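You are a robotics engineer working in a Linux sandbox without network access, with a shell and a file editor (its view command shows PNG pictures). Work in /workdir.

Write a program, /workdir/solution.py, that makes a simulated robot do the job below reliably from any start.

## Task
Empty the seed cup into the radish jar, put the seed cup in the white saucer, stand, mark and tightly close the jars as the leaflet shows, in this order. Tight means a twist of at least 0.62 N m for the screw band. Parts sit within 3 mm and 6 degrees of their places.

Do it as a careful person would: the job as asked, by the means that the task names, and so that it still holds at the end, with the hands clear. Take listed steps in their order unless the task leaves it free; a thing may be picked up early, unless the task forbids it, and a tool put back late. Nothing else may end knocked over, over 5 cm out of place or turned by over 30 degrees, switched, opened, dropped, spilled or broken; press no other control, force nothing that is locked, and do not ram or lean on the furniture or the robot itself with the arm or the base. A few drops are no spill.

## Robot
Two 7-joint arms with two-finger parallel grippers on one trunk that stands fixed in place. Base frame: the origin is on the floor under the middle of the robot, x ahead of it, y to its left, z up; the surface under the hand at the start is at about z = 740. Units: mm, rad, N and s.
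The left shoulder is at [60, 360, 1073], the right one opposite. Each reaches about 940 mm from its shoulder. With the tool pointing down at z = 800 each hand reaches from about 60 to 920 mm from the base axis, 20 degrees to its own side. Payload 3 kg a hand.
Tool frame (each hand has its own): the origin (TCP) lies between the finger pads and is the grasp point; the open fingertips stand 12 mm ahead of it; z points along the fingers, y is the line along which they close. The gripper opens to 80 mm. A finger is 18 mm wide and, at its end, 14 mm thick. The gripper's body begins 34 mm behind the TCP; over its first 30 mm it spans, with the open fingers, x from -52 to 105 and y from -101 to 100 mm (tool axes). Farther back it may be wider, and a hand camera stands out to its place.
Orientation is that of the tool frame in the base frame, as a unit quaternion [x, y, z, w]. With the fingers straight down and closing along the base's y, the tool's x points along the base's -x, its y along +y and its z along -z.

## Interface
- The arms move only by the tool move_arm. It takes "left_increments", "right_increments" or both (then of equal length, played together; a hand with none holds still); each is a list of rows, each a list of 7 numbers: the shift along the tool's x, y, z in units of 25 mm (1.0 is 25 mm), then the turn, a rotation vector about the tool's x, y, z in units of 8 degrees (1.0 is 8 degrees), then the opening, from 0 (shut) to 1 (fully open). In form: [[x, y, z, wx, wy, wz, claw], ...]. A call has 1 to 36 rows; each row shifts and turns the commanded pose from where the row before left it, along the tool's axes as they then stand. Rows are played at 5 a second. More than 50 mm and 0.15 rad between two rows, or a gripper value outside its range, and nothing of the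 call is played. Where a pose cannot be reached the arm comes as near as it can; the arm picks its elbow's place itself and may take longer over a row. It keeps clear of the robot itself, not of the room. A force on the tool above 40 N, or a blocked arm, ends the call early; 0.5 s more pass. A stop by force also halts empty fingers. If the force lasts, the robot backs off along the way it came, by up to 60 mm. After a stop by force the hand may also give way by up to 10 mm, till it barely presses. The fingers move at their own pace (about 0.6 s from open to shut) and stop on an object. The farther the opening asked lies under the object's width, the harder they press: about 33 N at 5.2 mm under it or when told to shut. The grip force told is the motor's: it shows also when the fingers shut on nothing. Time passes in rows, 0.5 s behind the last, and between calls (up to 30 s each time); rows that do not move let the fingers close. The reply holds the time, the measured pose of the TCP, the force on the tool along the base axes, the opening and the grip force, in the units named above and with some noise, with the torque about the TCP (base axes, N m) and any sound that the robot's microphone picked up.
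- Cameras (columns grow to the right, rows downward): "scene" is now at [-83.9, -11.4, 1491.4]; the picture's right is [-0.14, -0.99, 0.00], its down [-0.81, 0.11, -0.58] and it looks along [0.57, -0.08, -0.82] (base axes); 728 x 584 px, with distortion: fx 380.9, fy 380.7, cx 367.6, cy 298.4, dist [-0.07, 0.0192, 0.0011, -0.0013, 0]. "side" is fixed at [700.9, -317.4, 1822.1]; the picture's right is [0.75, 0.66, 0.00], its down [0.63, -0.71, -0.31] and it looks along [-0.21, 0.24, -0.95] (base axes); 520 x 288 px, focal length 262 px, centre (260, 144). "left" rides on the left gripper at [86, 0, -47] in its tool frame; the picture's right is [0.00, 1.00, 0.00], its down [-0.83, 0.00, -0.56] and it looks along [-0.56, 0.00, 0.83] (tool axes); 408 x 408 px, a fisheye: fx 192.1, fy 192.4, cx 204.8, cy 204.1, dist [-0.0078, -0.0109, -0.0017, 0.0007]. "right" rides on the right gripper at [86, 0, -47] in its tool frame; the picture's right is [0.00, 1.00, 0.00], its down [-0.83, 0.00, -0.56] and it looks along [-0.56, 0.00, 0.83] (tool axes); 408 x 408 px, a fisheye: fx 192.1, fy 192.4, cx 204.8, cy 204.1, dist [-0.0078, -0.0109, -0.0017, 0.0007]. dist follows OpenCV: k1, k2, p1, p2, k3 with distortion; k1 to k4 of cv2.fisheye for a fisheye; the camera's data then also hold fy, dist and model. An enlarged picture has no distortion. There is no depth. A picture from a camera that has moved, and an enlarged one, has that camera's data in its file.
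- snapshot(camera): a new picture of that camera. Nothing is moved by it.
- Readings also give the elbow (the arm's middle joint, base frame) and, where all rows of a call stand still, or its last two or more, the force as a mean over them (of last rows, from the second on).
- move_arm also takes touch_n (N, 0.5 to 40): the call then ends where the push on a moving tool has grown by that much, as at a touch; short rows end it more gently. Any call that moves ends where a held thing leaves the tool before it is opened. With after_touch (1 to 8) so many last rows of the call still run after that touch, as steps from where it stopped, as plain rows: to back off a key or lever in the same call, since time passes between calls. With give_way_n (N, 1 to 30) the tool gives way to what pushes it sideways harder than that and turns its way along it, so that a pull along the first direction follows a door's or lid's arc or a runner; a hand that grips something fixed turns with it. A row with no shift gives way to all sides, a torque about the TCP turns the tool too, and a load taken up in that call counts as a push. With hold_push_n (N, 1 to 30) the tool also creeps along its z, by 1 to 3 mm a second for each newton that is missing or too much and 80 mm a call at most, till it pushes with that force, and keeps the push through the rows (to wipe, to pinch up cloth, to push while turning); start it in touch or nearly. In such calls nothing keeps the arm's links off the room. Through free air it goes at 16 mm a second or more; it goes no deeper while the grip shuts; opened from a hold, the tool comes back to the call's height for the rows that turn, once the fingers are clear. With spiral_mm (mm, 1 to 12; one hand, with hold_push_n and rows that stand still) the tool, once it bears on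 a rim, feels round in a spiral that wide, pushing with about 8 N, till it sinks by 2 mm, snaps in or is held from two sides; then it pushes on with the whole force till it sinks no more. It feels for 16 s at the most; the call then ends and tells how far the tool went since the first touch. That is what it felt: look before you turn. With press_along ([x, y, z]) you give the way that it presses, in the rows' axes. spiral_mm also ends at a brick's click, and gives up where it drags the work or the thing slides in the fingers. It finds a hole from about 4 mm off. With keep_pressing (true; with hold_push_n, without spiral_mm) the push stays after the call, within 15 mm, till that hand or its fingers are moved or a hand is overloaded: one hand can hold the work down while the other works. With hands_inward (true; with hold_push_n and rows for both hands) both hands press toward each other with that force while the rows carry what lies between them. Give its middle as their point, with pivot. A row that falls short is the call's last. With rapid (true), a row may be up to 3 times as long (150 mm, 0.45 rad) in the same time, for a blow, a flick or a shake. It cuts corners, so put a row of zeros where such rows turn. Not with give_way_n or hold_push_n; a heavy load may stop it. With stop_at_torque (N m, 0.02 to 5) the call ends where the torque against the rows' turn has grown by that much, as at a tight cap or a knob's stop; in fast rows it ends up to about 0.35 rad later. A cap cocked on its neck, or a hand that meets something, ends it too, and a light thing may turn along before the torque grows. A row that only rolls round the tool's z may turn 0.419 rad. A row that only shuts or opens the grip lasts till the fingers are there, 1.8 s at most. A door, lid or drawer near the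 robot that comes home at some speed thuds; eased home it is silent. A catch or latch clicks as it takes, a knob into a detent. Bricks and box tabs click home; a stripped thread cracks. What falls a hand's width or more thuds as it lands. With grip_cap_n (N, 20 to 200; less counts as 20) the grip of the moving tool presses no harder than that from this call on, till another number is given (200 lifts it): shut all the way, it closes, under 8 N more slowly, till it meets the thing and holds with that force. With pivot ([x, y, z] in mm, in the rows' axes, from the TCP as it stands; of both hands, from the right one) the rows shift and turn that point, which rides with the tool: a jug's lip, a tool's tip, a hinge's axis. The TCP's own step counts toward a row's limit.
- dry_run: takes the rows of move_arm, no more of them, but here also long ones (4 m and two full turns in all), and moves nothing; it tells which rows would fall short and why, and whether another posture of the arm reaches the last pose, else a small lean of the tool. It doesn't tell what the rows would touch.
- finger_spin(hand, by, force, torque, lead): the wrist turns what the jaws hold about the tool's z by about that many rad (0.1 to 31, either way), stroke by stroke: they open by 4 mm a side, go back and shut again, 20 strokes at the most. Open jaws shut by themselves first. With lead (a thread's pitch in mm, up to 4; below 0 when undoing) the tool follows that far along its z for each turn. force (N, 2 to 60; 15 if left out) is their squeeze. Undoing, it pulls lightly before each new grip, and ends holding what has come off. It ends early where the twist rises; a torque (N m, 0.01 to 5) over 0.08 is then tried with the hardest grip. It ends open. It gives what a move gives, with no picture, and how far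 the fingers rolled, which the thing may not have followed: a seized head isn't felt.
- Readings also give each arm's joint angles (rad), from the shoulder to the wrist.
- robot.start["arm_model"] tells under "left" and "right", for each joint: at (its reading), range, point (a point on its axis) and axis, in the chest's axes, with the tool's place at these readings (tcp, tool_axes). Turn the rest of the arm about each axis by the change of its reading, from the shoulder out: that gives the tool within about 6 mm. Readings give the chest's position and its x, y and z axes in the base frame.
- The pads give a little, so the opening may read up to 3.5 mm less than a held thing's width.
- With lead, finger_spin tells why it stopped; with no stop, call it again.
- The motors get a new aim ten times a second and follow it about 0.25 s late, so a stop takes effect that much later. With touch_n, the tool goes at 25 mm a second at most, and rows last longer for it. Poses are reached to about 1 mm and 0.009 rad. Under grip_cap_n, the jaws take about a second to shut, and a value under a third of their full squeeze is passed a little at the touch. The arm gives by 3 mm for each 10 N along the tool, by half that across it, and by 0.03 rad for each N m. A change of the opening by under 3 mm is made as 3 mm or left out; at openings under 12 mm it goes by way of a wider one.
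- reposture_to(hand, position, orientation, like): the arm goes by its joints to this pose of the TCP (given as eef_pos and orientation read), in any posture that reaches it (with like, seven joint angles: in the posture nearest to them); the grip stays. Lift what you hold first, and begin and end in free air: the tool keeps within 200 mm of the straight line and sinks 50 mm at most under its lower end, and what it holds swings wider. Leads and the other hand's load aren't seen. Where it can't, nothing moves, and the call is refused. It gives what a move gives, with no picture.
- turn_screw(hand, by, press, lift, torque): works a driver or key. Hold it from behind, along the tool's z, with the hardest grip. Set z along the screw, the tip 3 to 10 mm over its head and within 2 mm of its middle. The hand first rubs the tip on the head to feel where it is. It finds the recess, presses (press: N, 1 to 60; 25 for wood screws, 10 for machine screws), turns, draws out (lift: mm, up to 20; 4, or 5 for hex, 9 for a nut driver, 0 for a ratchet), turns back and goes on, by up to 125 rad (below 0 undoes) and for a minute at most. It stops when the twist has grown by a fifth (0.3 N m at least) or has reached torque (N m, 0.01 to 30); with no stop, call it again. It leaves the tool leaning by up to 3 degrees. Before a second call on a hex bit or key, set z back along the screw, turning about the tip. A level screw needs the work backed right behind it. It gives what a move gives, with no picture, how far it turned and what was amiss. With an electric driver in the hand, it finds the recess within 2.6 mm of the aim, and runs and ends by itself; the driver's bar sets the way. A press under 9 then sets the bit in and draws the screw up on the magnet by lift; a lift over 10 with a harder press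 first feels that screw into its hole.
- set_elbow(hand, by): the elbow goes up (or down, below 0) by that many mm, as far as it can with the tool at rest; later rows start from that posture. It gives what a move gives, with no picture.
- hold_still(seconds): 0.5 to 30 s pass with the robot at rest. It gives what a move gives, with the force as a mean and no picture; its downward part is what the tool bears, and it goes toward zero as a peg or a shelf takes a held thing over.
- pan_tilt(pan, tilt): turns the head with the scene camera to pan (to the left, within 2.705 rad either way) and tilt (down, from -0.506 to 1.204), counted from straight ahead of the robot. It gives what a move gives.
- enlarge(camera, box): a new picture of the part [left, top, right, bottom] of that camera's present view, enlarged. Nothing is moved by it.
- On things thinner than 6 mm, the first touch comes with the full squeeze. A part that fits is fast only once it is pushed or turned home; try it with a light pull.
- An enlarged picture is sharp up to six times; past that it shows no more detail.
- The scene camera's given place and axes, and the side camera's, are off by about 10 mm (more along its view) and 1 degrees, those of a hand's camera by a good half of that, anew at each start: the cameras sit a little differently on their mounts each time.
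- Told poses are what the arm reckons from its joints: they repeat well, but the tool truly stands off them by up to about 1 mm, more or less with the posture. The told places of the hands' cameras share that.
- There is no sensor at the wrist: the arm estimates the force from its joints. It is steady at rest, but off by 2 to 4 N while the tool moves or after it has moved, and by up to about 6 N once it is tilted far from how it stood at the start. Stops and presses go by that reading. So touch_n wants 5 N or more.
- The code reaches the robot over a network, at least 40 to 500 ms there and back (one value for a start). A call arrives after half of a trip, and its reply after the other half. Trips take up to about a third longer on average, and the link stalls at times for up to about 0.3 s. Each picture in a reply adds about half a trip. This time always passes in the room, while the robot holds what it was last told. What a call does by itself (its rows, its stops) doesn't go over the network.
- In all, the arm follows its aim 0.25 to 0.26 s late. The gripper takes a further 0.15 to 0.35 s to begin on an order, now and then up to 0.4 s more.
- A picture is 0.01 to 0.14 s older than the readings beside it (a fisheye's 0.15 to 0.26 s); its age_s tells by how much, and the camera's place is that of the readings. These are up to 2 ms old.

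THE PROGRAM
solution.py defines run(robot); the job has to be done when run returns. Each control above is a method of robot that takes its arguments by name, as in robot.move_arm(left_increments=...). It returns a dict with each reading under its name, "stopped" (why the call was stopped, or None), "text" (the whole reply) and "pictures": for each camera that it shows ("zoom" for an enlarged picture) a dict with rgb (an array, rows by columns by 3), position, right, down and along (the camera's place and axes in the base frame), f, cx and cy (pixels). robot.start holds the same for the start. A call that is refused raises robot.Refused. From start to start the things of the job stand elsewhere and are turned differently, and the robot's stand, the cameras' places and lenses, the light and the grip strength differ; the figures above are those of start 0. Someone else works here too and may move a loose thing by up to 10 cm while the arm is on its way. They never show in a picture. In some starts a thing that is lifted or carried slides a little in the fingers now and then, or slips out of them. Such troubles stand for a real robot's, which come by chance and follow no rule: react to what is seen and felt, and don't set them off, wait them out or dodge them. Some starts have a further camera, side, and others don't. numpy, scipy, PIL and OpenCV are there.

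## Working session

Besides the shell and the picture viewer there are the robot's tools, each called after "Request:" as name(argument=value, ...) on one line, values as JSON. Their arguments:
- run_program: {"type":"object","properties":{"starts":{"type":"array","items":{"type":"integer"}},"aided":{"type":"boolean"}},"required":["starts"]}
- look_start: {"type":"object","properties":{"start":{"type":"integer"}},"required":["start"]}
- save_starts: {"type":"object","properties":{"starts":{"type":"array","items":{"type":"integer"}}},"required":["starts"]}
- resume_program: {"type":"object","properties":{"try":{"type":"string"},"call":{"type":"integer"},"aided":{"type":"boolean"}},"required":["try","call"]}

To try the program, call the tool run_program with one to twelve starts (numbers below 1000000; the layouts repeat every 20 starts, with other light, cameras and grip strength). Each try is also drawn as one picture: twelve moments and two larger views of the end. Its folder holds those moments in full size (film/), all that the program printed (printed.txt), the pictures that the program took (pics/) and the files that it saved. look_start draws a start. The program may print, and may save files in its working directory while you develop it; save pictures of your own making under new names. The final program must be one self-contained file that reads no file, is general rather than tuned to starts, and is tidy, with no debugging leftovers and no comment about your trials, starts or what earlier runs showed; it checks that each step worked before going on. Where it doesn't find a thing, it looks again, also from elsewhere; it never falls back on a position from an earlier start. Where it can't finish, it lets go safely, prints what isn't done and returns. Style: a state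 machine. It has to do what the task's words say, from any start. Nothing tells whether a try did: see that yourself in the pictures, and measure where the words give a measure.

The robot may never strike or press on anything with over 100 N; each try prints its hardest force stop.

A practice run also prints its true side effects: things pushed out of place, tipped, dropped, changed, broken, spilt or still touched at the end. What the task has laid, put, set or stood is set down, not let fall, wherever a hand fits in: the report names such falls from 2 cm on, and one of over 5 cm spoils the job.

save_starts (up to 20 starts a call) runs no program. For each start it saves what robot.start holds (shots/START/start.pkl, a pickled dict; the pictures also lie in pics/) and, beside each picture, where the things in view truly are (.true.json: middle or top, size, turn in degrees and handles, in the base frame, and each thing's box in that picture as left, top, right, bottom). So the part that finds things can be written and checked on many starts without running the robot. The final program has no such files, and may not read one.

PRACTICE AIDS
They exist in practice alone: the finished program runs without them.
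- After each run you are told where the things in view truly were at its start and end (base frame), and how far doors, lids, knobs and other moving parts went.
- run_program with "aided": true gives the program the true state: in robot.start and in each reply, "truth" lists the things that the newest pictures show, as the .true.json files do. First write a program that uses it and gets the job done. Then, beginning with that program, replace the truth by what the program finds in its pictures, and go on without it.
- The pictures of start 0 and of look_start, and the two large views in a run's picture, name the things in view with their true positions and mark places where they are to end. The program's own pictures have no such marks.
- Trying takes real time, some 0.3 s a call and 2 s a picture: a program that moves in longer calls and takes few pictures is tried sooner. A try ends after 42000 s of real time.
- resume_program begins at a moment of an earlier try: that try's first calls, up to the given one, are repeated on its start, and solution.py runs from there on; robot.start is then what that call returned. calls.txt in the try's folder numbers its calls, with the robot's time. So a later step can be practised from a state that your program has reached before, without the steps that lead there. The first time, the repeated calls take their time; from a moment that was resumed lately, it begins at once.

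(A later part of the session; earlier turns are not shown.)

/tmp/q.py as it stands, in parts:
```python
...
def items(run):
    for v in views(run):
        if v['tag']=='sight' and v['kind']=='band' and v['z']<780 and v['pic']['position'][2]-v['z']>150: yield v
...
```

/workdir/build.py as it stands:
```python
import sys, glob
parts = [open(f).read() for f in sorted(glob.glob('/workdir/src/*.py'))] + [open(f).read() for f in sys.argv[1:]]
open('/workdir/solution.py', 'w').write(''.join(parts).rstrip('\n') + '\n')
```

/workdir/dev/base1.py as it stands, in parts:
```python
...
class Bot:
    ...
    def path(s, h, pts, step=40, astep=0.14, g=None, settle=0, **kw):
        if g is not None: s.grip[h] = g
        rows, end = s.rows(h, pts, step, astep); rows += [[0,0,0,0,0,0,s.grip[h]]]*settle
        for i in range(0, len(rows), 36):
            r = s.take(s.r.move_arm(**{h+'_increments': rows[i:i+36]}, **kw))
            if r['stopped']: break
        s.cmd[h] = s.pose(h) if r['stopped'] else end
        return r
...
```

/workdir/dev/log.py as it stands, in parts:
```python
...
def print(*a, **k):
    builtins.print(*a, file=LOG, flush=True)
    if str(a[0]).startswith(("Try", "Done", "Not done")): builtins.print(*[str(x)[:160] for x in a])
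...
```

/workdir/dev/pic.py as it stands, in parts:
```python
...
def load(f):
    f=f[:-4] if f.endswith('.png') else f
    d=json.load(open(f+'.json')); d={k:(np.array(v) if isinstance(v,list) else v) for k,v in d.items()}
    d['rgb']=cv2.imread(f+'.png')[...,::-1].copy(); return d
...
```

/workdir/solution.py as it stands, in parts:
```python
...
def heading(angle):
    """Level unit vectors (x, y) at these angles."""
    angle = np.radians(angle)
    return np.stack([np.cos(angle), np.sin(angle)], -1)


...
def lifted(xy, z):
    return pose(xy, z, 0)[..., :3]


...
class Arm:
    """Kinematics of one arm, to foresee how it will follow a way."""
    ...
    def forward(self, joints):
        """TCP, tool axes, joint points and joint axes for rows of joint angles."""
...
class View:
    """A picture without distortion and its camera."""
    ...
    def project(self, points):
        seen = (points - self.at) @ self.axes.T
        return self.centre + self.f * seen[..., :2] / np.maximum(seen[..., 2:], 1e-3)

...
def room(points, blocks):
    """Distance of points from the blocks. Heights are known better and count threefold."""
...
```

Request:
run_program(starts=[303,308,309,313,316,319], aided=true)

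```text
start 303: the program ran to its end; ended at 1466 s after 982 calls; force stops 0; side effects: none; picture: runs/066_start303/film.png
truly, at the start (base frame, mm): seed cup middle [545.0, 194.0, 763.0], turned -65.0 degrees; radish jar middle [686.0, 295.0, 798.0], turned -87.0 degrees; cup saucer top [543.0, 342.0, 750.0], turned -87.0 degrees; wooden jar stand middle [572.0, 4.0, 757.0], turned -179.0 degrees; radish marker middle [695.0, -370.0, 770.0], turned -87.0 degrees; sprouting screen middle [486.0, -214.0, 752.0], turned -87.0 degrees; mung jar middle [649.0, 390.0, 798.0], turned 158.0 degrees; mung marker middle [686.0, -211.0, 770.0], turned -87.0 degrees; sprouting screen middle [491.0, -302.0, 752.0], turned -87.0 degrees; lentil jar middle [638.0, 204.0, 798.0], turned 21.0 degrees; lentil marker middle [691.0, -291.0, 770.0], turned -87.0 degrees; sprouting screen middle [496.0, -390.0, 752.0], turned -87.0 degrees; screw band middle [626.0, -218.0, 756.0], turned -165.0 degrees; screw band middle [586.0, -297.0, 756.0], turned 93.0 degrees; screw band middle [650.0, -382.0, 756.0], turned 10.0 degrees; band board middle [591.0, -296.0, 754.0], turned -87.0 degrees
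truly, at the end (base frame, mm): seed cup middle [543.0, 342.0, 767.0], turned -94.0 degrees; radish jar middle [658.0, -11.0, 804.0], turned 77.0 degrees; cup saucer top [543.0, 342.0, 750.0], turned -87.0 degrees; wooden jar stand middle [572.0, 3.0, 757.0], turned 180.0 degrees; radish marker middle [659.0, 44.0, 776.0], turned 0.0 degrees; sprouting screen middle [487.0, -12.0, 857.0], turned 14.0 degrees; mung jar middle [572.0, -11.0, 804.0], turned -178.0 degrees; mung marker middle [573.0, 45.0, 776.0], turned 179.0 degrees; sprouting screen middle [658.0, -11.0, 857.0], turned 77.0 degrees; lentil jar middle [487.0, -11.0, 804.0], turned 93.0 degrees; lentil marker middle [487.0, 46.0, 776.0], turned 180.0 degrees; sprouting screen middle [572.0, -11.0, 857.0], turned 13.0 degrees; screw band middle [572.0, -11.0, 856.0], turned -167.0 degrees; screw band middle [658.0, -11.0, 856.0], turned -2.0 degrees; screw band middle [487.0, -11.0, 856.0], turned 13.0 degrees; white saucer middle [543.0, 342.0, 753.0], turned -87.0 degrees
Trying to put a screen on the radish jar: the right hand was stopped in row 12 (right hand): the held thing left the tool; the commanded pose is now the measure
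Trying to put a band on the radish jar: the right hand was stopped in row 6 (right hand): the held thing left the tool; the commanded pose is now the measured o
Trying to put the radish jar back: the right hand was stopped in row 3 (right hand): the held thing left the tool; the commanded pose is now the measured one
Done.

start 308: the program ran to its end; ended at 1782 s after 1155 calls; force stops 0; side effects: none; picture: runs/066_start308/film.png
truly, at the start (base frame, mm): seed cup middle [590.0, 159.0, 757.0], turned -172.0 degrees; radish jar middle [820.0, 350.0, 798.0], turned -89.0 degrees; cup saucer top [665.0, 380.0, 750.0], turned -179.0 degrees; wooden jar stand middle [794.0, 59.0, 757.0], turned 6.0 degrees; radish marker middle [833.0, -378.0, 770.0], turned -96.0 degrees; sprouting screen middle [631.0, -204.0, 752.0], turned -129.0 degrees; mung jar middle [775.0, 450.0, 798.0], turned 56.0 degrees; mung marker middle [849.0, -218.0, 770.0], turned -96.0 degrees; sprouting screen middle [642.0, -279.0, 752.0], turned -96.0 degrees; lentil jar middle [600.0, 65.0, 792.0], turned 80.0 degrees; lentil marker middle [841.0, -298.0, 770.0], turned -96.0 degrees; sprouting screen middle [634.0, -366.0, 752.0], turned -96.0 degrees; screw band middle [767.0, -199.0, 756.0], turned 156.0 degrees; screw band middle [737.0, -288.0, 756.0], turned 84.0 degrees; screw band middle [728.0, -375.0, 756.0], turned 84.0 degrees
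truly, at the end (base frame, mm): seed cup middle [664.0, 380.0, 767.0], turned 158.0 degrees; radish jar middle [670.0, 28.0, 804.0], turned 85.0 degrees; cup saucer top [665.0, 380.0, 750.0], turned -179.0 degrees; wooden jar stand middle [752.0, 59.0, 757.0], turned 31.0 degrees; radish marker middle [699.0, -21.0, 776.0], turned 31.0 degrees; sprouting screen middle [670.0, 27.0, 857.0], turned 134.0 degrees; mung jar middle [745.0, 71.0, 804.0], turned -75.0 degrees; mung marker middle [773.0, 23.0, 776.0], turned 30.0 degrees; sprouting screen middle [818.0, 116.0, 857.0], turned 3.0 degrees; lentil jar middle [819.0, 115.0, 804.0], turned -166.0 degrees; lentil marker middle [847.0, 67.0, 776.0], turned 31.0 degrees; sprouting screen middle [745.0, 71.0, 857.0], turned -168.0 degrees; screw band middle [819.0, 115.0, 856.0], turned -101.0 degrees; screw band middle [745.0, 71.0, 856.0], turned -7.0 degrees; screw band middle [670.0, 28.0, 856.0], turned -84.0 degrees; white saucer middle [665.0, 380.0, 753.0], turned -179.0 degrees
Trying to empty the seed cup into the radish jar: the left hand was stopped in row 28 (left hand): the arm was blocked (forearm on something outside); the comma
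Trying to recover: the left hand was stopped in row 2 (left hand): the arm was blocked; the commanded pose is now the measured one
Trying to put a screen on the radish jar: no screen is seen where it was
Done.

start 309: the program ran to its end; ended at 1611 s after 891 calls; force stops 0; side effects: none; picture: runs/066_start309/film.png
truly, at the start (base frame, mm): seed cup middle [539.0, 325.0, 763.0], turned 166.0 degrees; radish jar middle [497.0, 77.0, 792.0], turned -26.0 degrees; cup saucer top [561.0, 436.0, 750.0], turned -85.0 degrees; wooden jar stand middle [676.0, 48.0, 757.0], turned 95.0 degrees; radish marker middle [695.0, -345.0, 770.0], turned -90.0 degrees; sprouting screen middle [495.0, -177.0, 752.0], turned -90.0 degrees; mung jar middle [717.0, 435.0, 799.0], turned 67.0 degrees; mung marker middle [695.0, -185.0, 770.0], turned -90.0 degrees; sprouting screen middle [495.0, -265.0, 752.0], turned -90.0 degrees; lentil jar middle [654.0, 326.0, 798.0], turned 74.0 degrees; lentil marker middle [695.0, -265.0, 770.0], turned -90.0 degrees; sprouting screen middle [524.0, -343.0, 752.0], turned -94.0 degrees; screw band middle [590.0, -177.0, 756.0], turned 90.0 degrees; screw band middle [650.0, -263.0, 756.0], turned 175.0 degrees; screw band middle [645.0, -366.0, 756.0], turned 15.0 degrees; band board middle [595.0, -265.0, 754.0], turned -90.0 degrees
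truly, at the end (base frame, mm): seed cup middle [562.0, 435.0, 767.0], turned 136.0 degrees; radish jar middle [660.0, -39.0, 804.0], turned 31.0 degrees; cup saucer top [561.0, 436.0, 750.0], turned -85.0 degrees; wooden jar stand middle [666.0, 47.0, 757.0], turned 96.0 degrees; radish marker middle [716.0, -35.0, 776.0], turned -85.0 degrees; sprouting screen middle [642.0, 132.0, 857.0], turned 6.0 degrees; mung jar middle [651.0, 46.0, 804.0], turned 176.0 degrees; mung marker middle [708.0, 51.0, 776.0], turned 96.0 degrees; sprouting screen middle [652.0, 47.0, 857.0], turned 62.0 degrees; lentil jar middle [643.0, 132.0, 804.0], turned 6.0 degrees; lentil marker middle [700.0, 137.0, 776.0], turned 96.0 degrees; sprouting screen middle [660.0, -39.0, 857.0], turned 38.0 degrees; screw band middle [660.0, -39.0, 856.0], turned 153.0 degrees; screw band middle [651.0, 46.0, 856.0], turned -94.0 degrees; screw band middle [643.0, 132.0, 856.0], turned 27.0 degrees; white saucer middle [561.0, 436.0, 753.0], turned -85.0 degrees
Done.

start 313: the program ran to its end; ended at 1384 s after 923 calls; force stops 0; side effects: none; picture: runs/066_start313/film.png
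truly, at the start (base frame, mm): seed cup middle [674.0, 258.0, 763.0], turned -2.0 degrees; radish jar middle [718.0, 181.0, 792.0], turned -42.0 degrees; cup saucer top [681.0, 377.0, 750.0], turned -104.0 degrees; wooden jar stand middle [776.0, 0.0, 757.0], turned 153.0 degrees; radish marker middle [853.0, -363.0, 770.0], turned -87.0 degrees; sprouting screen middle [615.0, -184.0, 752.0], turned -7.0 degrees; mung jar middle [801.0, 367.0, 798.0], turned -38.0 degrees; mung marker middle [846.0, -203.0, 770.0], turned -87.0 degrees; sprouting screen middle [623.0, -276.0, 752.0], turned -28.0 degrees; lentil jar middle [815.0, 257.0, 798.0], turned -90.0 degrees; lentil marker middle [850.0, -283.0, 770.0], turned -87.0 degrees; sprouting screen middle [632.0, -388.0, 752.0], turned -120.0 degrees; screw band middle [789.0, -191.0, 756.0], turned -128.0 degrees; screw band middle [798.0, -297.0, 756.0], turned -176.0 degrees; screw band middle [749.0, -376.0, 756.0], turned 93.0 degrees; band board middle [750.0, -288.0, 754.0], turned -87.0 degrees
truly, at the end (base frame, mm): seed cup middle [681.0, 378.0, 767.0], turned -30.0 degrees; radish jar middle [775.0, -79.0, 804.0], turned 88.0 degrees; cup saucer top [681.0, 377.0, 750.0], turned -104.0 degrees; wooden jar stand middle [735.0, -1.0, 757.0], turned 128.0 degrees; radish marker middle [821.0, -44.0, 776.0], turned 128.0 degrees; sprouting screen middle [723.0, -11.0, 857.0], turned 63.0 degrees; mung jar middle [724.0, -11.0, 804.0], turned 159.0 degrees; mung marker middle [768.0, 24.0, 776.0], turned 127.0 degrees; sprouting screen middle [776.0, -78.0, 857.0], turned -123.0 degrees; lentil jar middle [671.0, 58.0, 804.0], turned -22.0 degrees; lentil marker middle [716.0, 92.0, 776.0], turned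 128.0 degrees; sprouting screen middle [670.0, 58.0, 857.0], turned -37.0 degrees; screw band middle [724.0, -11.0, 856.0], turned -150.0 degrees; screw band middle [671.0, 58.0, 856.0], turned -168.0 degrees; screw band middle [775.0, -79.0, 856.0], turned -123.0 degrees; white saucer middle [681.0, 377.0, 753.0], turned -104.0 degrees
Done.

start 316: the program ran to its end; ended at 1819 s after 904 calls; force stops 0; side effects: none; picture: runs/066_start316/film.png
truly, at the start (base frame, mm): seed cup middle [533.0, 291.0, 763.0], turned -22.0 degrees; radish jar middle [717.0, 346.0, 798.0], turned -89.0 degrees; cup saucer top [617.0, 424.0, 750.0], turned 8.0 degrees; wooden jar stand middle [705.0, 46.0, 757.0], turned 86.0 degrees; radish marker middle [739.0, -358.0, 770.0], turned -92.0 degrees; sprouting screen middle [544.0, -184.0, 752.0], turned -92.0 degrees; mung jar middle [744.0, 448.0, 799.0], turned 161.0 degrees; mung marker middle [744.0, -198.0, 770.0], turned -92.0 degrees; sprouting screen middle [539.0, -249.0, 752.0], turned 96.0 degrees; lentil jar middle [756.0, 261.0, 798.0], turned 74.0 degrees; lentil marker middle [741.0, -278.0, 770.0], turned -92.0 degrees; sprouting screen middle [547.0, -369.0, 752.0], turned -74.0 degrees; screw band middle [639.0, -187.0, 756.0], turned 88.0 degrees; screw band middle [636.0, -275.0, 756.0], turned 88.0 degrees; screw band middle [659.0, -367.0, 756.0], turned 155.0 degrees; band board middle [641.0, -275.0, 754.0], turned -92.0 degrees
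truly, at the end (base frame, mm): seed cup middle [617.0, 425.0, 767.0], turned -157.0 degrees; radish jar middle [599.0, -39.0, 804.0], turned -15.0 degrees; cup saucer top [617.0, 424.0, 750.0], turned 8.0 degrees; wooden jar stand middle [623.0, 44.0, 757.0], turned 84.0 degrees; radish marker middle [655.0, -46.0, 776.0], turned 84.0 degrees; sprouting screen middle [618.0, 132.0, 857.0], turned 25.0 degrees; mung jar middle [608.0, 46.0, 804.0], turned -29.0 degrees; mung marker middle [665.0, 39.0, 776.0], turned 84.0 degrees; sprouting screen middle [600.0, -39.0, 857.0], turned 170.0 degrees; lentil jar middle [618.0, 132.0, 804.0], turned 71.0 degrees; lentil marker middle [675.0, 125.0, 776.0], turned 84.0 degrees; sprouting screen middle [608.0, 46.0, 857.0], turned 95.0 degrees; screw band middle [608.0, 46.0, 856.0], turned -133.0 degrees; screw band middle [599.0, -39.0, 856.0], turned -100.0 degrees; screw band middle [618.0, 132.0, 856.0], turned -139.0 degrees; white saucer middle [617.0, 424.0, 753.0], turned 8.0 degrees
Trying to bring the stand within reach: the left fingers are 0 mm apart, not on the stand
Done.

start 319: the program ran to its end; ended at 1577 s after 943 calls; force stops 0; side effects: none; picture: runs/066_start319/film.png
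truly, at the start (base frame, mm): seed cup middle [531.0, 210.0, 763.0], turned -120.0 degrees; radish jar middle [639.0, 234.0, 798.0], turned 3.0 degrees; cup saucer top [525.0, 300.0, 750.0], turned -90.0 degrees; wooden jar stand middle [598.0, -81.0, 757.0], turned 157.0 degrees; radish marker middle [682.0, -446.0, 770.0], turned -92.0 degrees; sprouting screen middle [482.0, -253.0, 752.0], turned -159.0 degrees; mung jar middle [694.0, 326.0, 798.0], turned -86.0 degrees; mung marker middle [689.0, -286.0, 770.0], turned -92.0 degrees; sprouting screen middle [486.0, -358.0, 752.0], turned -92.0 degrees; lentil jar middle [506.0, 76.0, 792.0], turned 75.0 degrees; lentil marker middle [685.0, -366.0, 770.0], turned -92.0 degrees; sprouting screen middle [482.0, -446.0, 752.0], turned -92.0 degrees; screw band middle [615.0, -299.0, 756.0], turned 60.0 degrees; screw band middle [570.0, -379.0, 756.0], turned -93.0 degrees; screw band middle [577.0, -449.0, 756.0], turned 88.0 degrees; band board middle [585.0, -362.0, 754.0], turned -92.0 degrees
truly, at the end (base frame, mm): seed cup middle [525.0, 301.0, 767.0], turned -90.0 degrees; radish jar middle [671.0, -129.0, 804.0], turned 71.0 degrees; cup saucer top [525.0, 300.0, 750.0], turned -90.0 degrees; wooden jar stand middle [598.0, -81.0, 757.0], turned 157.0 degrees; radish marker middle [694.0, -77.0, 776.0], turned -23.0 degrees; sprouting screen middle [511.0, -59.0, 857.0], turned -79.0 degrees; mung jar middle [592.0, -95.0, 804.0], turned -97.0 degrees; mung marker middle [615.0, -42.0, 776.0], turned 157.0 degrees; sprouting screen middle [671.0, -130.0, 857.0], turned -85.0 degrees; lentil jar middle [512.0, -59.0, 804.0], turned 142.0 degrees; lentil marker middle [536.0, -8.0, 776.0], turned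 157.0 degrees; sprouting screen middle [592.0, -95.0, 857.0], turned -54.0 degrees; screw band middle [592.0, -95.0, 856.0], turned -169.0 degrees; screw band middle [671.0, -129.0, 856.0], turned 169.0 degrees; screw band middle [512.0, -59.0, 856.0], turned -146.0 degrees; white saucer middle [525.0, 300.0, 753.0], turned -90.0 degrees
Done.
```

```bash
cd /workdir; grep -n -B25 -A12 "arm was blocked (forearm" runs/066_start308/log.txt | cut -c1-260 | head -70; echo; grep -n -B12 -A22 "not on the stand" runs/066_start316/log.txt | cut -c1-220
```

```text
1-[0 0s] find the things
2-[8 8s] set up the left camera
3-[23 41s]   mount [0.05, -0.82, -3.46, -0.73, 0.03, 0.02]
4-[23 41s] empty the seed cup into the radish jar
5-[28 55s]   sight jar h 194 aside 1 score 0.93 [819.9 350.8] moved [-2.5  2.1] dz 0.4 err [-0.1  0.8] tilt 0
6-[34 62s]   sight label h 100 aside 89 score 0.76 [820.2 351.2] moved [0.2 0.4] dz 0.4 err [0.2 1.2] tilt 0
7-[39 68s]    took radish jar yaw -105 own [0.7 0.1] dz -50.2 tilt 0 gap 48.6 grip 35.0
8-[45 78s]    over radish jar yaw -105 own [0.9 0.5] dz -50.3 tilt 0 gap 48.6 grip 34.9
9-[46 83s]    landed [0.2 0.1 0.2] 
10-[51 88s]   sight jar h 195 aside 0 score 0.92 [720.8 280.5] moved [0.8 0.5] dz 0.6 err [-0.2  0.5] tilt 0
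11-[54 91s]   sight cup h 196 aside 1 score 0.92 [589.9 159.9] moved [ 1.5 -0.8] dz 0.7 err [-0.1  0.9] tilt 0
12-[60 110s]   sight jar h 194 aside 1 score 0.87 [775.  451.4] moved [-1.5  1.2] dz 2.6 err [0.  1.4] tilt 0
13-[63 114s]   sight jar h 195 aside 1 score 0.86 [599.6  65.8] moved [-0.8  0.2] dz 3.3 err [-0.4  0.8] tilt 0
14-[69 128s]   sight cup h 121 aside 19 score 0.89 [588.8 161. ] moved [-1.1  1.1] dz -0.7 err [-1.2  2. ] tilt 0
15-[74 133s]    took cup yaw 135 own [-0.6 -0.4] dz -6.9 tilt 0 gap 38.6 grip 17.4
16-[77 140s]   sight jar h 135 aside 12 score 0.56 [720.7 281.1] moved [-0.1  0.6] dz -3.3 err [-0.3  1.1] tilt 0
17-[78 140s]   sight cup h 89 aside 20 score 0.84 [728.9 312.5] moved [-0.4  1.6] dz 0.3 err [-0.1  1.5] tilt 0
18:   [81] stopped: stopped in row 28 (left hand): the arm was blocked (forearm on something outside); the commanded pose is now the measured one
19:Trying to empty the seed cup into the radish jar: the left hand was stopped in row 28 (left hand): the arm was blocked (forearm on something outside); the commanded pose is now the measured one
20-   [83] stopped: stopped in row 2 (left hand): the arm was blocked; the commanded pose is now the measured one
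21-Trying to recover: the left hand was stopped in row 2 (left hand): the arm was blocked; the commanded pose is now the measured one
22-[90 171s]    over cup yaw 150 own [-0.5  0.1] dz -6.3 tilt 0 gap 38.6 grip 17.0
23-[91 176s]    landed [-0.3  0.4 -0.2] 
24-[98 189s] empty the seed cup into the radish jar
25-[101 214s]   sight jar h 195 aside 1 score 0.92 [720.5 280.3] moved [-0.3 -0.2] dz 0.7 err [-0.5  0.3] tilt 0
26-[106 219s]   sight label h 99 aside 89 score 0.74 [720.7 281.1] moved [0.3 0.8] dz 0.4 err [-0.3  1.1] tilt 0
27-[111 224s]    took radish jar yaw -60 own [1.  0.2] dz -50.4 tilt 0 gap 48.0 grip 35.0
28-[117 234s]    over radish jar yaw -60 own [ 1.4 -0.4] dz -49.8 tilt 1 gap 48.0 grip 34.7
29-[118 239s]    landed [0.3 0.1 0. ] 
30-[123 244s]   sight jar h 195 aside 2 score 0.92 [699.3 279.7] moved [-0.7 -0.3] dz 0.5 err [-0.7  0.7] tilt 0
31-[126 247s]   sight cup h 195 aside 2 score 0.91 [619.5 160.9] moved [-0.5  0.9] dz 0.4 err [-0.5  0.9] tilt 0

12-[53 120s]   sight cup h 87 aside 23 score 0.85 [710.5 317.4] moved [0.8 1.5] dz -0.2 err [0.5 0.4] tilt 0
13-[60 150s]   seed left 0.0
14-[60 150s] put the seed cup in the saucer
15-[63 155s]   sight saucer h 202 aside 1 score 0.91 [617.  424.6] moved [-0.2 -0. ] dz -0.3 err [0.  0.6] tilt None
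16-[69 169s]   sight saucer h 131 aside 23 score 0.67 [617.4 424.1] moved [ 0.4 -0.4] dz -0.9 err [0.4 0.1] tilt None
17-[70 169s]    over cup yaw -150 own [-0.2  0.1] dz -7.0 tilt 0 gap 38.9 grip 19.5
18-[71 175s]    landed [-0.5 -0.2  0.1] 
19-[76 183s]   sight cup h 196 aside 1 score 0.91 [617.7 425.9] moved [0.7 1.3] dz -0.6 err [0.7 0.9] tilt 0
20-[77 183s]   sight saucer h 219 aside 2 score 0.89 [617.2 424.9] moved [-0.5 -0.9] dz 0.0 err [0.2 0.9] tilt None
21-[77 183s] set up the right camera
22-[92 211s]   mount [-2.54, -0.81, 6.34, 0.23, 0.42, 0.28]
23-[92 211s] bring the stand within reach
24:Trying to bring the stand within reach: the left fingers are 0 mm apart, not on the stand
25-[114 268s] bring the stand within reach
26-[135 343s]    landed [-0.4 -0.   0. ] 
27-[140 350s] stand the radish jar
28-[143 356s]   sight jar h 195 aside 0 score 0.92 [716.7 346.6] moved [-0.5 -0.3] dz -0.9 err [-0.3  0.6] tilt 0
29-[147 363s]   sight label h 96 aside 88 score 0.71 [717.2 346.9] moved [0.5 0.4] dz -0.2 err [0.2 0.9] tilt 0
30-[152 371s]    took radish jar yaw -90 own [ 1.6 -0.2] dz -49.0 tilt 0 gap 47.7 grip 31.6
31-[155 378s]   sight well h 267 aside 2 score 0.87 [539.5  59.7] moved [0.1 0.6] dz 0.1 err None tilt None
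32-[161 390s]    over radish jar yaw -90 own [ 1.3 -0.2] dz -49.2 tilt 0 gap 47.7 grip 31.9
33-[162 397s]    landed [ 0.2  0.5 -0.8] 
34-[167 404s]   sight jar h 195 aside 2 score 0.91 [539.9  59.7] moved [0.4 0. ] dz 0.7 err [-0.1  0.7] tilt 0
35-[167 404s] stand the mung jar
36-[170 410s]   sight jar h 196 aside 1 score 0.89 [744.9 448.9] moved [0.5 0.1] dz 2.4 err [0.9 0.9] tilt 0
37-[176 419s]   sight label h 96 aside 88 score 0.76 [745.2 449.5] moved [0.3 0.6] dz 0.1 err [1.2 1.5] tilt 0
38-[181 427s]    took mung jar yaw -90 own [ 0.4 -1. ] dz -48.9 tilt 0 gap 48.5 grip 32.0
39-[184 435s]   sight well h 266 aside 1 score 0.88 [625.5  59.3] moved [ 0.1 -0.1] dz -0.2 err None tilt None
40-[190 448s]    over mung jar yaw -45 own [ 0.6 -0.8] dz -49.7 tilt 0 gap 48.5 grip 32.1
41-[191 455s]    landed [ 0.5  0.6 -0.6] 
42-[196 461s]   sight jar h 195 aside 0 score 0.90 [626.3  60. ] moved [0.8 0.6] dz 1.1 err [0.3 1. ] tilt 0
43-[196 461s] stand the lentil jar
44-[199 467s]   sight jar h 195 aside 2 score 0.93 [756.6 261.9] moved [0.3 0.2] dz 0.8 err [0.6 0.9] tilt 0
45-[205 476s]   sight label h 96 aside 88 score 0.75 [756.8 262.5] moved [0.1 0.6] dz -0.0 err [0.8 1.5] tilt 0
46-[210 484s]    took lentil jar yaw -75 own [ 0.5 -0.7] dz -49.6 tilt 0 gap 48.5 grip 32.2
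```

View /workdir/runs/066_start308/film.png

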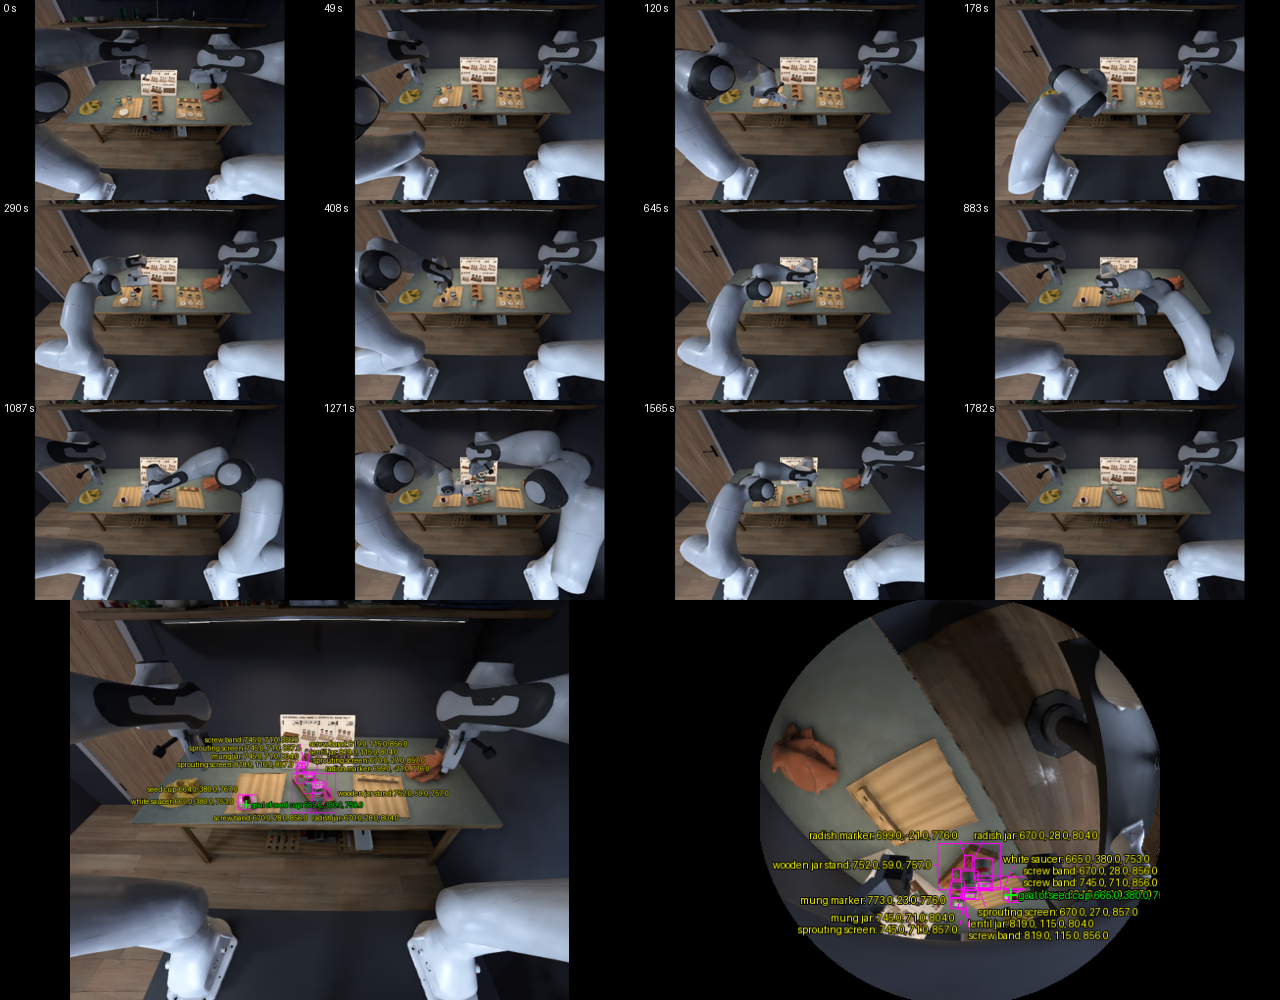

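```bash
cd /workdir; sed -n 74,86p runs/066_start308/calls.txt | cut -c1-300; ls runs/066_start308 runs/066_start308/film; ls runs/066_start308/pics | head -30; sed -n 26,60p runs/066_start308/log.txt | cut -c1-200; grep -c . runs/066_start308/log.txt
```

```text
74 133.4 s enlarge
75 138.5 s move_arm
76 139.5 s move_arm
77 139.5 s enlarge
78 139.6 s enlarge
79 142.2 s move_arm
80 148.6 s move_arm
81 154.7 s move_arm
82 155.9 s move_arm
83 156.8 s move_arm
84 157.9 s move_arm
85 163.0 s move_arm
86 168.9 s move_arm
runs/066_start308:
calls.txt
film
film.png
log.txt
pics
printed.txt
solution.py
views.pkl

runs/066_start308/film:
00_0s.png
01_49s.png
02_120s.png
03_178s.png
04_290s.png
05_408s.png
06_645s.png
07_883s.png
08_1087s.png
09_1271s.png
10_1565s.png
11_1782s.png
000_left.json
000_left.png
000_right.json
000_right.png
000_scene.json
000_scene.png
000_side.json
000_side.png
007_scene.json
007_scene.png
008_zoom.json
008_zoom.png
009_zoom.json
009_zoom.png
013_zoom.json
013_zoom.png
016_zoom.json
016_zoom.png
020_zoom.json
020_zoom.png
024_zoom.json
024_zoom.png
027_zoom.json
027_zoom.png
034_zoom.json
034_zoom.png
041_zoom.json
041_zoom.png
047_zoom.json
047_zoom.png
[106 219s]   sight label h 99 aside 89 score 0.74 [720.7 281.1] moved [0.3 0.8] dz 0.4 err [-0.3  1.1] tilt 0
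[111 224s]    took radish jar yaw -60 own [1.  0.2] dz -50.4 tilt 0 gap 48.0 grip 35.0
[117 234s]    over radish jar yaw -60 own [ 1.4 -0.4] dz -49.8 tilt 1 gap 48.0 grip 34.7
[118 239s]    landed [0.3 0.1 0. ] 
[123 244s]   sight jar h 195 aside 2 score 0.92 [699.3 279.7] moved [-0.7 -0.3] dz 0.5 err [-0.7  0.7] tilt 0
[126 247s]   sight cup h 195 aside 2 score 0.91 [619.5 160.9] moved [-0.5  0.9] dz 0.4 err [-0.5  0.9] tilt 0
[135 276s]   sight cup h 122 aside 19 score 0.89 [618.9 161.3] moved [-0.7  0.4] dz -0.1 err [-1.1  1.3] tilt 0
[140 282s]    took cup yaw 135 own [-1.1 -0.4] dz -7.3 tilt 0 gap 38.7 grip 21.3
[144 298s]   sight jar h 136 aside 13 score 0.55 [698.6 279. ] moved [-0.7 -0.7] dz -3.1 err [-1.4  0. ] tilt 0
[145 298s]   sight cup h 90 aside 19 score 0.82 [671.7 264.4] moved [-0.3  0.6] dz -1.5 err [-1.3  0.4] tilt 1
[152 325s]   seed left 0.0
[152 325s] put the seed cup in the saucer
[159 343s]    over cup yaw 135 own [-1.3 -0.3] dz -8.1 tilt 0 gap 38.7 grip 20.6
[160 348s]    landed [-0.5  0.6  0.8] 
[165 358s]   sight cup h 195 aside 1 score 0.91 [620.3 160.7] moved [0.3 0.7] dz 0.5 err [-0.7  0.7] tilt 0
[171 367s]   sight cup h 71 aside 89 score 0.84 [620.7 161.3] moved [0.4 0.5] dz 0.5 err [-0.3  1.3] tilt 0
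[176 372s]    took cup yaw -60 own [ 1.  -0.1] dz -5.8 tilt 0 gap 39.0 grip 17.7
[179 376s]   sight saucer h 205 aside 0 score 0.90 [664. 381.] moved [-0.2  0.2] dz 0.0 err [-1.  1.] tilt None
[185 387s]   sight saucer h 84 aside 89 score 0.53 [664.8 381.8] moved [0.7 0.8] dz -1.0 err [-0.2  1.8] tilt None
[188 390s]   sight saucer h 205 aside 0 score 0.90 [664.6 380.8] moved [ 0.5 -0.2] dz -0.0 err [-0.4  0.8] tilt None
[194 400s]    over cup yaw -105 own [ 1.8 -0.1] dz -5.8 tilt 0 gap 39.0 grip 17.4
[195 404s]    landed [-0.1 -0.2 -1.2] 
[200 409s]   sight cup h 195 aside 1 score 0.89 [663.3 380.3] moved [-1.2 -0.6] dz -0.1 err [-0.7  0.3] tilt 0
[201 409s]   sight saucer h 218 aside 2 score 0.89 [664.5 380.6] moved [1.1 0.4] dz -0.1 err [-0.5  0.6] tilt None
[201 409s] set up the right camera
[217 430s]   mount [-5.13, 4.5, -4.24, 0.04, 0.12, 0.09]
[217 430s] bring the stand within reach
[229 465s]   sight jar h 196 aside 2 score 0.86 [599.9  65.7] moved [ 0.3 -0.2] dz 3.2 err [-1.1  0.7] tilt 0
[234 470s]   sight label h 99 aside 89 score 0.70 [600.1  66.3] moved [0.2 0.6] dz 0.3 err [-0.9  1.3] tilt 0
[239 476s]    took lentil jar yaw -60 own [0.8 0.4] dz -50.2 tilt 0 gap 48.6 grip 34.9
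[245 488s]    over lentil jar yaw -30 own [0.3 0.4] dz -50.2 tilt 0 gap 48.6 grip 35.0
[246 492s]    landed [-0.2  0.1  0. ] 
[264 532s]    landed [0.1 0.  0. ] 
[269 537s] stand the radish jar
[272 541s]   sight jar h 195 aside 0 score 0.92 [699.4 279.5] moved [ 0.1 -0.2] dz 1.1 err [-0.6  0.5] tilt 0
271
```

```bash
cd /workdir; cat > /tmp/e.py <<'EOF'


def run(robot):
    s = robot.start
    for k in s:
        if k.startswith("left") : print(k, s[k])
    print(s["text"][:600])
    robot.snapshot(camera="scene"); robot.snapshot(camera="left")
    try: robot.snapshot(camera="side")
    except Exception as e: print(e)
    import pickle; pickle.dump({k: v for k, v in s.items() if k != "pictures"}, open("st.pkl", "wb"))
EOF
python3 build.py /tmp/e.py
```

```text
(no output)
```

Request:
resume_program(try="066_start308", call=81)

```text
start 308: the program ran to its end; ended at 155 s after 3 calls; force stops 0; side effects: radish cup is still touched; lentil jar is still touched; picture: runs/067_start308/film.png
truly, at the start (base frame, mm): seed cup middle [590.0, 159.0, 757.0], turned -172.0 degrees; radish jar middle [820.0, 350.0, 798.0], turned -89.0 degrees; cup saucer top [665.0, 380.0, 750.0], turned -179.0 degrees; wooden jar stand middle [794.0, 59.0, 757.0], turned 6.0 degrees; radish marker middle [833.0, -378.0, 770.0], turned -96.0 degrees; sprouting screen middle [631.0, -204.0, 752.0], turned -129.0 degrees; mung jar middle [775.0, 450.0, 798.0], turned 56.0 degrees; mung marker middle [849.0, -218.0, 770.0], turned -96.0 degrees; sprouting screen middle [642.0, -279.0, 752.0], turned -96.0 degrees; lentil jar middle [600.0, 65.0, 792.0], turned 80.0 degrees; lentil marker middle [841.0, -298.0, 770.0], turned -96.0 degrees; sprouting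 screen middle [634.0, -366.0, 752.0], turned -96.0 degrees; screw band middle [767.0, -199.0, 756.0], turned 156.0 degrees; screw band middle [737.0, -288.0, 756.0], turned 84.0 degrees; screw band middle [728.0, -375.0, 756.0], turned 84.0 degrees
truly, at the end (base frame, mm): seed cup middle [725.0, 288.0, 891.0], turned -171.0 degrees; radish jar middle [721.0, 280.0, 798.0], turned -89.0 degrees; cup saucer top [665.0, 380.0, 750.0], turned -179.0 degrees; wooden jar stand middle [794.0, 59.0, 757.0], turned 6.0 degrees; radish marker middle [833.0, -378.0, 770.0], turned -96.0 degrees; sprouting screen middle [631.0, -204.0, 752.0], turned -129.0 degrees; mung jar middle [775.0, 450.0, 798.0], turned 56.0 degrees; mung marker middle [849.0, -218.0, 770.0], turned -96.0 degrees; sprouting screen middle [642.0, -279.0, 752.0], turned -96.0 degrees; lentil jar middle [601.0, 65.0, 793.0], turned 80.0 degrees; lentil marker middle [841.0, -298.0, 770.0], turned -96.0 degrees; sprouting screen middle [634.0, -366.0, 752.0], turned -96.0 degrees; screw band middle [767.0, -199.0, 756.0], turned 156.0 degrees; screw band middle [737.0, -288.0, 756.0], turned 84.0 degrees; screw band middle [728.0, -375.0, 756.0], turned 84.0 degrees; jar board middle [750.0, 349.0, 745.0], turned -89.0 degrees
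left_eef_pos [723.2, 282.5, 887.0]
left_orientation [-0.483, 0.618, 0.375, 0.494]
left_contact_force [-0.4, 5.8, -1.3]
left_moment [-0.06, -0.09, -0.41]
left_finger_gap 38.6
left_finger_force 17.0
left_joint angles [1.278, 1.407, -1.194, 1.658, -0.126, 0.951, 1.895]
left_elbow [225.0, 79.2, 1095.1]
left joints allow a turn about the tool's z of [5.934, -0.349]
t: 154.7
left_eef_pos: [723.2, 282.5, 887.0]
left_orientation: [-0.483, 0.618, 0.375, 0.494]
left_contact_force: [-0.4, 5.8, -1.3]
left_moment: [-0.06, -0.09, -0.41]
left_finger_gap: 38.6
left_finger_force: 17.0
left_joint angles: [1.278, 1.407, -1.194, 1.658, -0.126, 0.951, 1.895]
left_elbow: [225.0, 79.2, 1095.1]
right_eef_pos: [499.7, -400.1, 1120.1]
right_orientation: [-0.501, 0.866, 0.001, -0.002]
right_contact_force: [-0.8, 0.5, -0.4]
right_moment: [-0.15, -0.04, -0.01]
right_finger_gap: 80.0
right_finger_force: 0.1
right_joint angles: [0.016, -0.354, -0.096, 2.316, -0.037, 1.183, -1.11]
```

```bash
cd /workdir; python3 build.py; cat > /tmp/t.py <<'EOF'
import sys,pickle; sys.path.insert(0,'/workdir')
from solution import *
np.set_printoptions(precision=1,suppress=True)
st=pickle.load(open('shots/8/start.pkl','rb')); s=pickle.load(open('runs/067_start308/st.pkl','rb'))
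arm=Arm(s if 'arm_model' in s else st,'left')
tcp,tool,pts,axes=arm.forward(np.array([s['left_joint angles']]))
print(tcp,tool[0]); print(pts[0]); print(axes[0].round(2))
rim=lifted(np.array([600,65])+25*heading(np.arange(0,360,10)),845)
w,e=pts[0,5],pts[0,3]
u=(e-w)/np.linalg.norm(e-w)
d=rim-w; t=d@u; r=np.linalg.norm(d-t[:,None]*u,axis=1)
k=np.argmin(np.hypot(r,np.minimum(t,0)))
print('along',t[k],'radial',r[k], 'len',np.linalg.norm(e-w))
print('in joint5 frame: along j5', (rim[k]-w)@axes[0,4], 'along j6', (rim[k]-w)@axes[0,5], 'third', (rim[k]-w)@np.cross(axes[0,4],axes[0,5]))
print('tool frame', (rim[k]-tcp[0])@tool[0])
forearm = w + np.linspace(0, 0.6, 4)[:, None] * (e-w); forearm = forearm[..., None, :] + 60 * np.vstack([np.eye(3), -np.eye(3)])
print(room(forearm,[(600,65,0,0,0,29,845)]))
EOF
python3 /tmp/t.py; ls runs/067_start308/pics
```

```text
[[723.  282.4 887.4]] [[-0.  -1.   0.2]
 [-0.2  0.3  0.9]
 [-1.  -0.  -0.2]]
[[  59.4  360.  1072.9]
 [  59.4  360.  1072.9]
 [ 149.4   61.5 1124.5]
 [ 224.3   78.9 1094.6]
 [ 591.9  115.1  961.2]
 [ 591.9  115.1  961.2]
 [ 698.   188.3  910.4]]
[[ 0.   0.  -1. ]
 [ 1.   0.3  0. ]
 [-0.3  0.9 -0.2]
 [ 0.3  0.2  0.9]
 [-0.9 -0.3  0.4]
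 [ 0.3  0.1  0.9]
 [-0.2 -0.9  0.2]]
along -40.60536530204695 radial 111.83005452945261 len 392.77479776441464
in joint5 frame: along j5 -39.46715366153596 along j6 -109.73616947108225 third -23.556348782363166
tool frame [  90.6   74.9 -203.3]
[[60. 60. 60. 60. 60. 60.]
 [60. 60. 60. 60. 60. 60.]
 [60. 60. 60. 60. 60. 60.]
 [60. 60. 60. 60. 60. 60.]]
099_scene.json
099_scene.png
100_left.json
100_left.png
101_side.json
101_side.png
```

```bash
cd /workdir; cat > /tmp/t.py <<'EOF'
import sys,pickle,json; sys.path.insert(0,'/workdir')
from solution import *
out=[]
for n in (0,8):
  st=pickle.load(open(f'shots/{n}/start.pkl','rb'))
  for cam in ('scene','side'):
    if cam not in st['pictures']: continue
    pic=st['pictures'][cam]; v=View(pic); im=np.ascontiguousarray(pic['rgb'][...,::-1]).copy()
    for h,side in (('left',1),('right',-1)):
        arm=Arm(st,h); tcp,tool,pts,axes=arm.forward(np.array([st[h+'_joint angles']]))
        for d,c in ((0,(0,255,0)),(-78*side,(0,0,255)),(-130*side,(255,0,0))):
            p=v.project((pts[0,5]+d*axes[0,5])[None])[0]; cv2.circle(im,(int(p[0]),int(p[1])),4,c,-1)
    out.append(cv2.resize(im,(728,int(im.shape[0]*728/im.shape[1]))))
cv2.imwrite('pics/bulge.png',np.vstack(out[:2]))
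EOF
python3 /tmp/t.py
```

```text
(no output)
```

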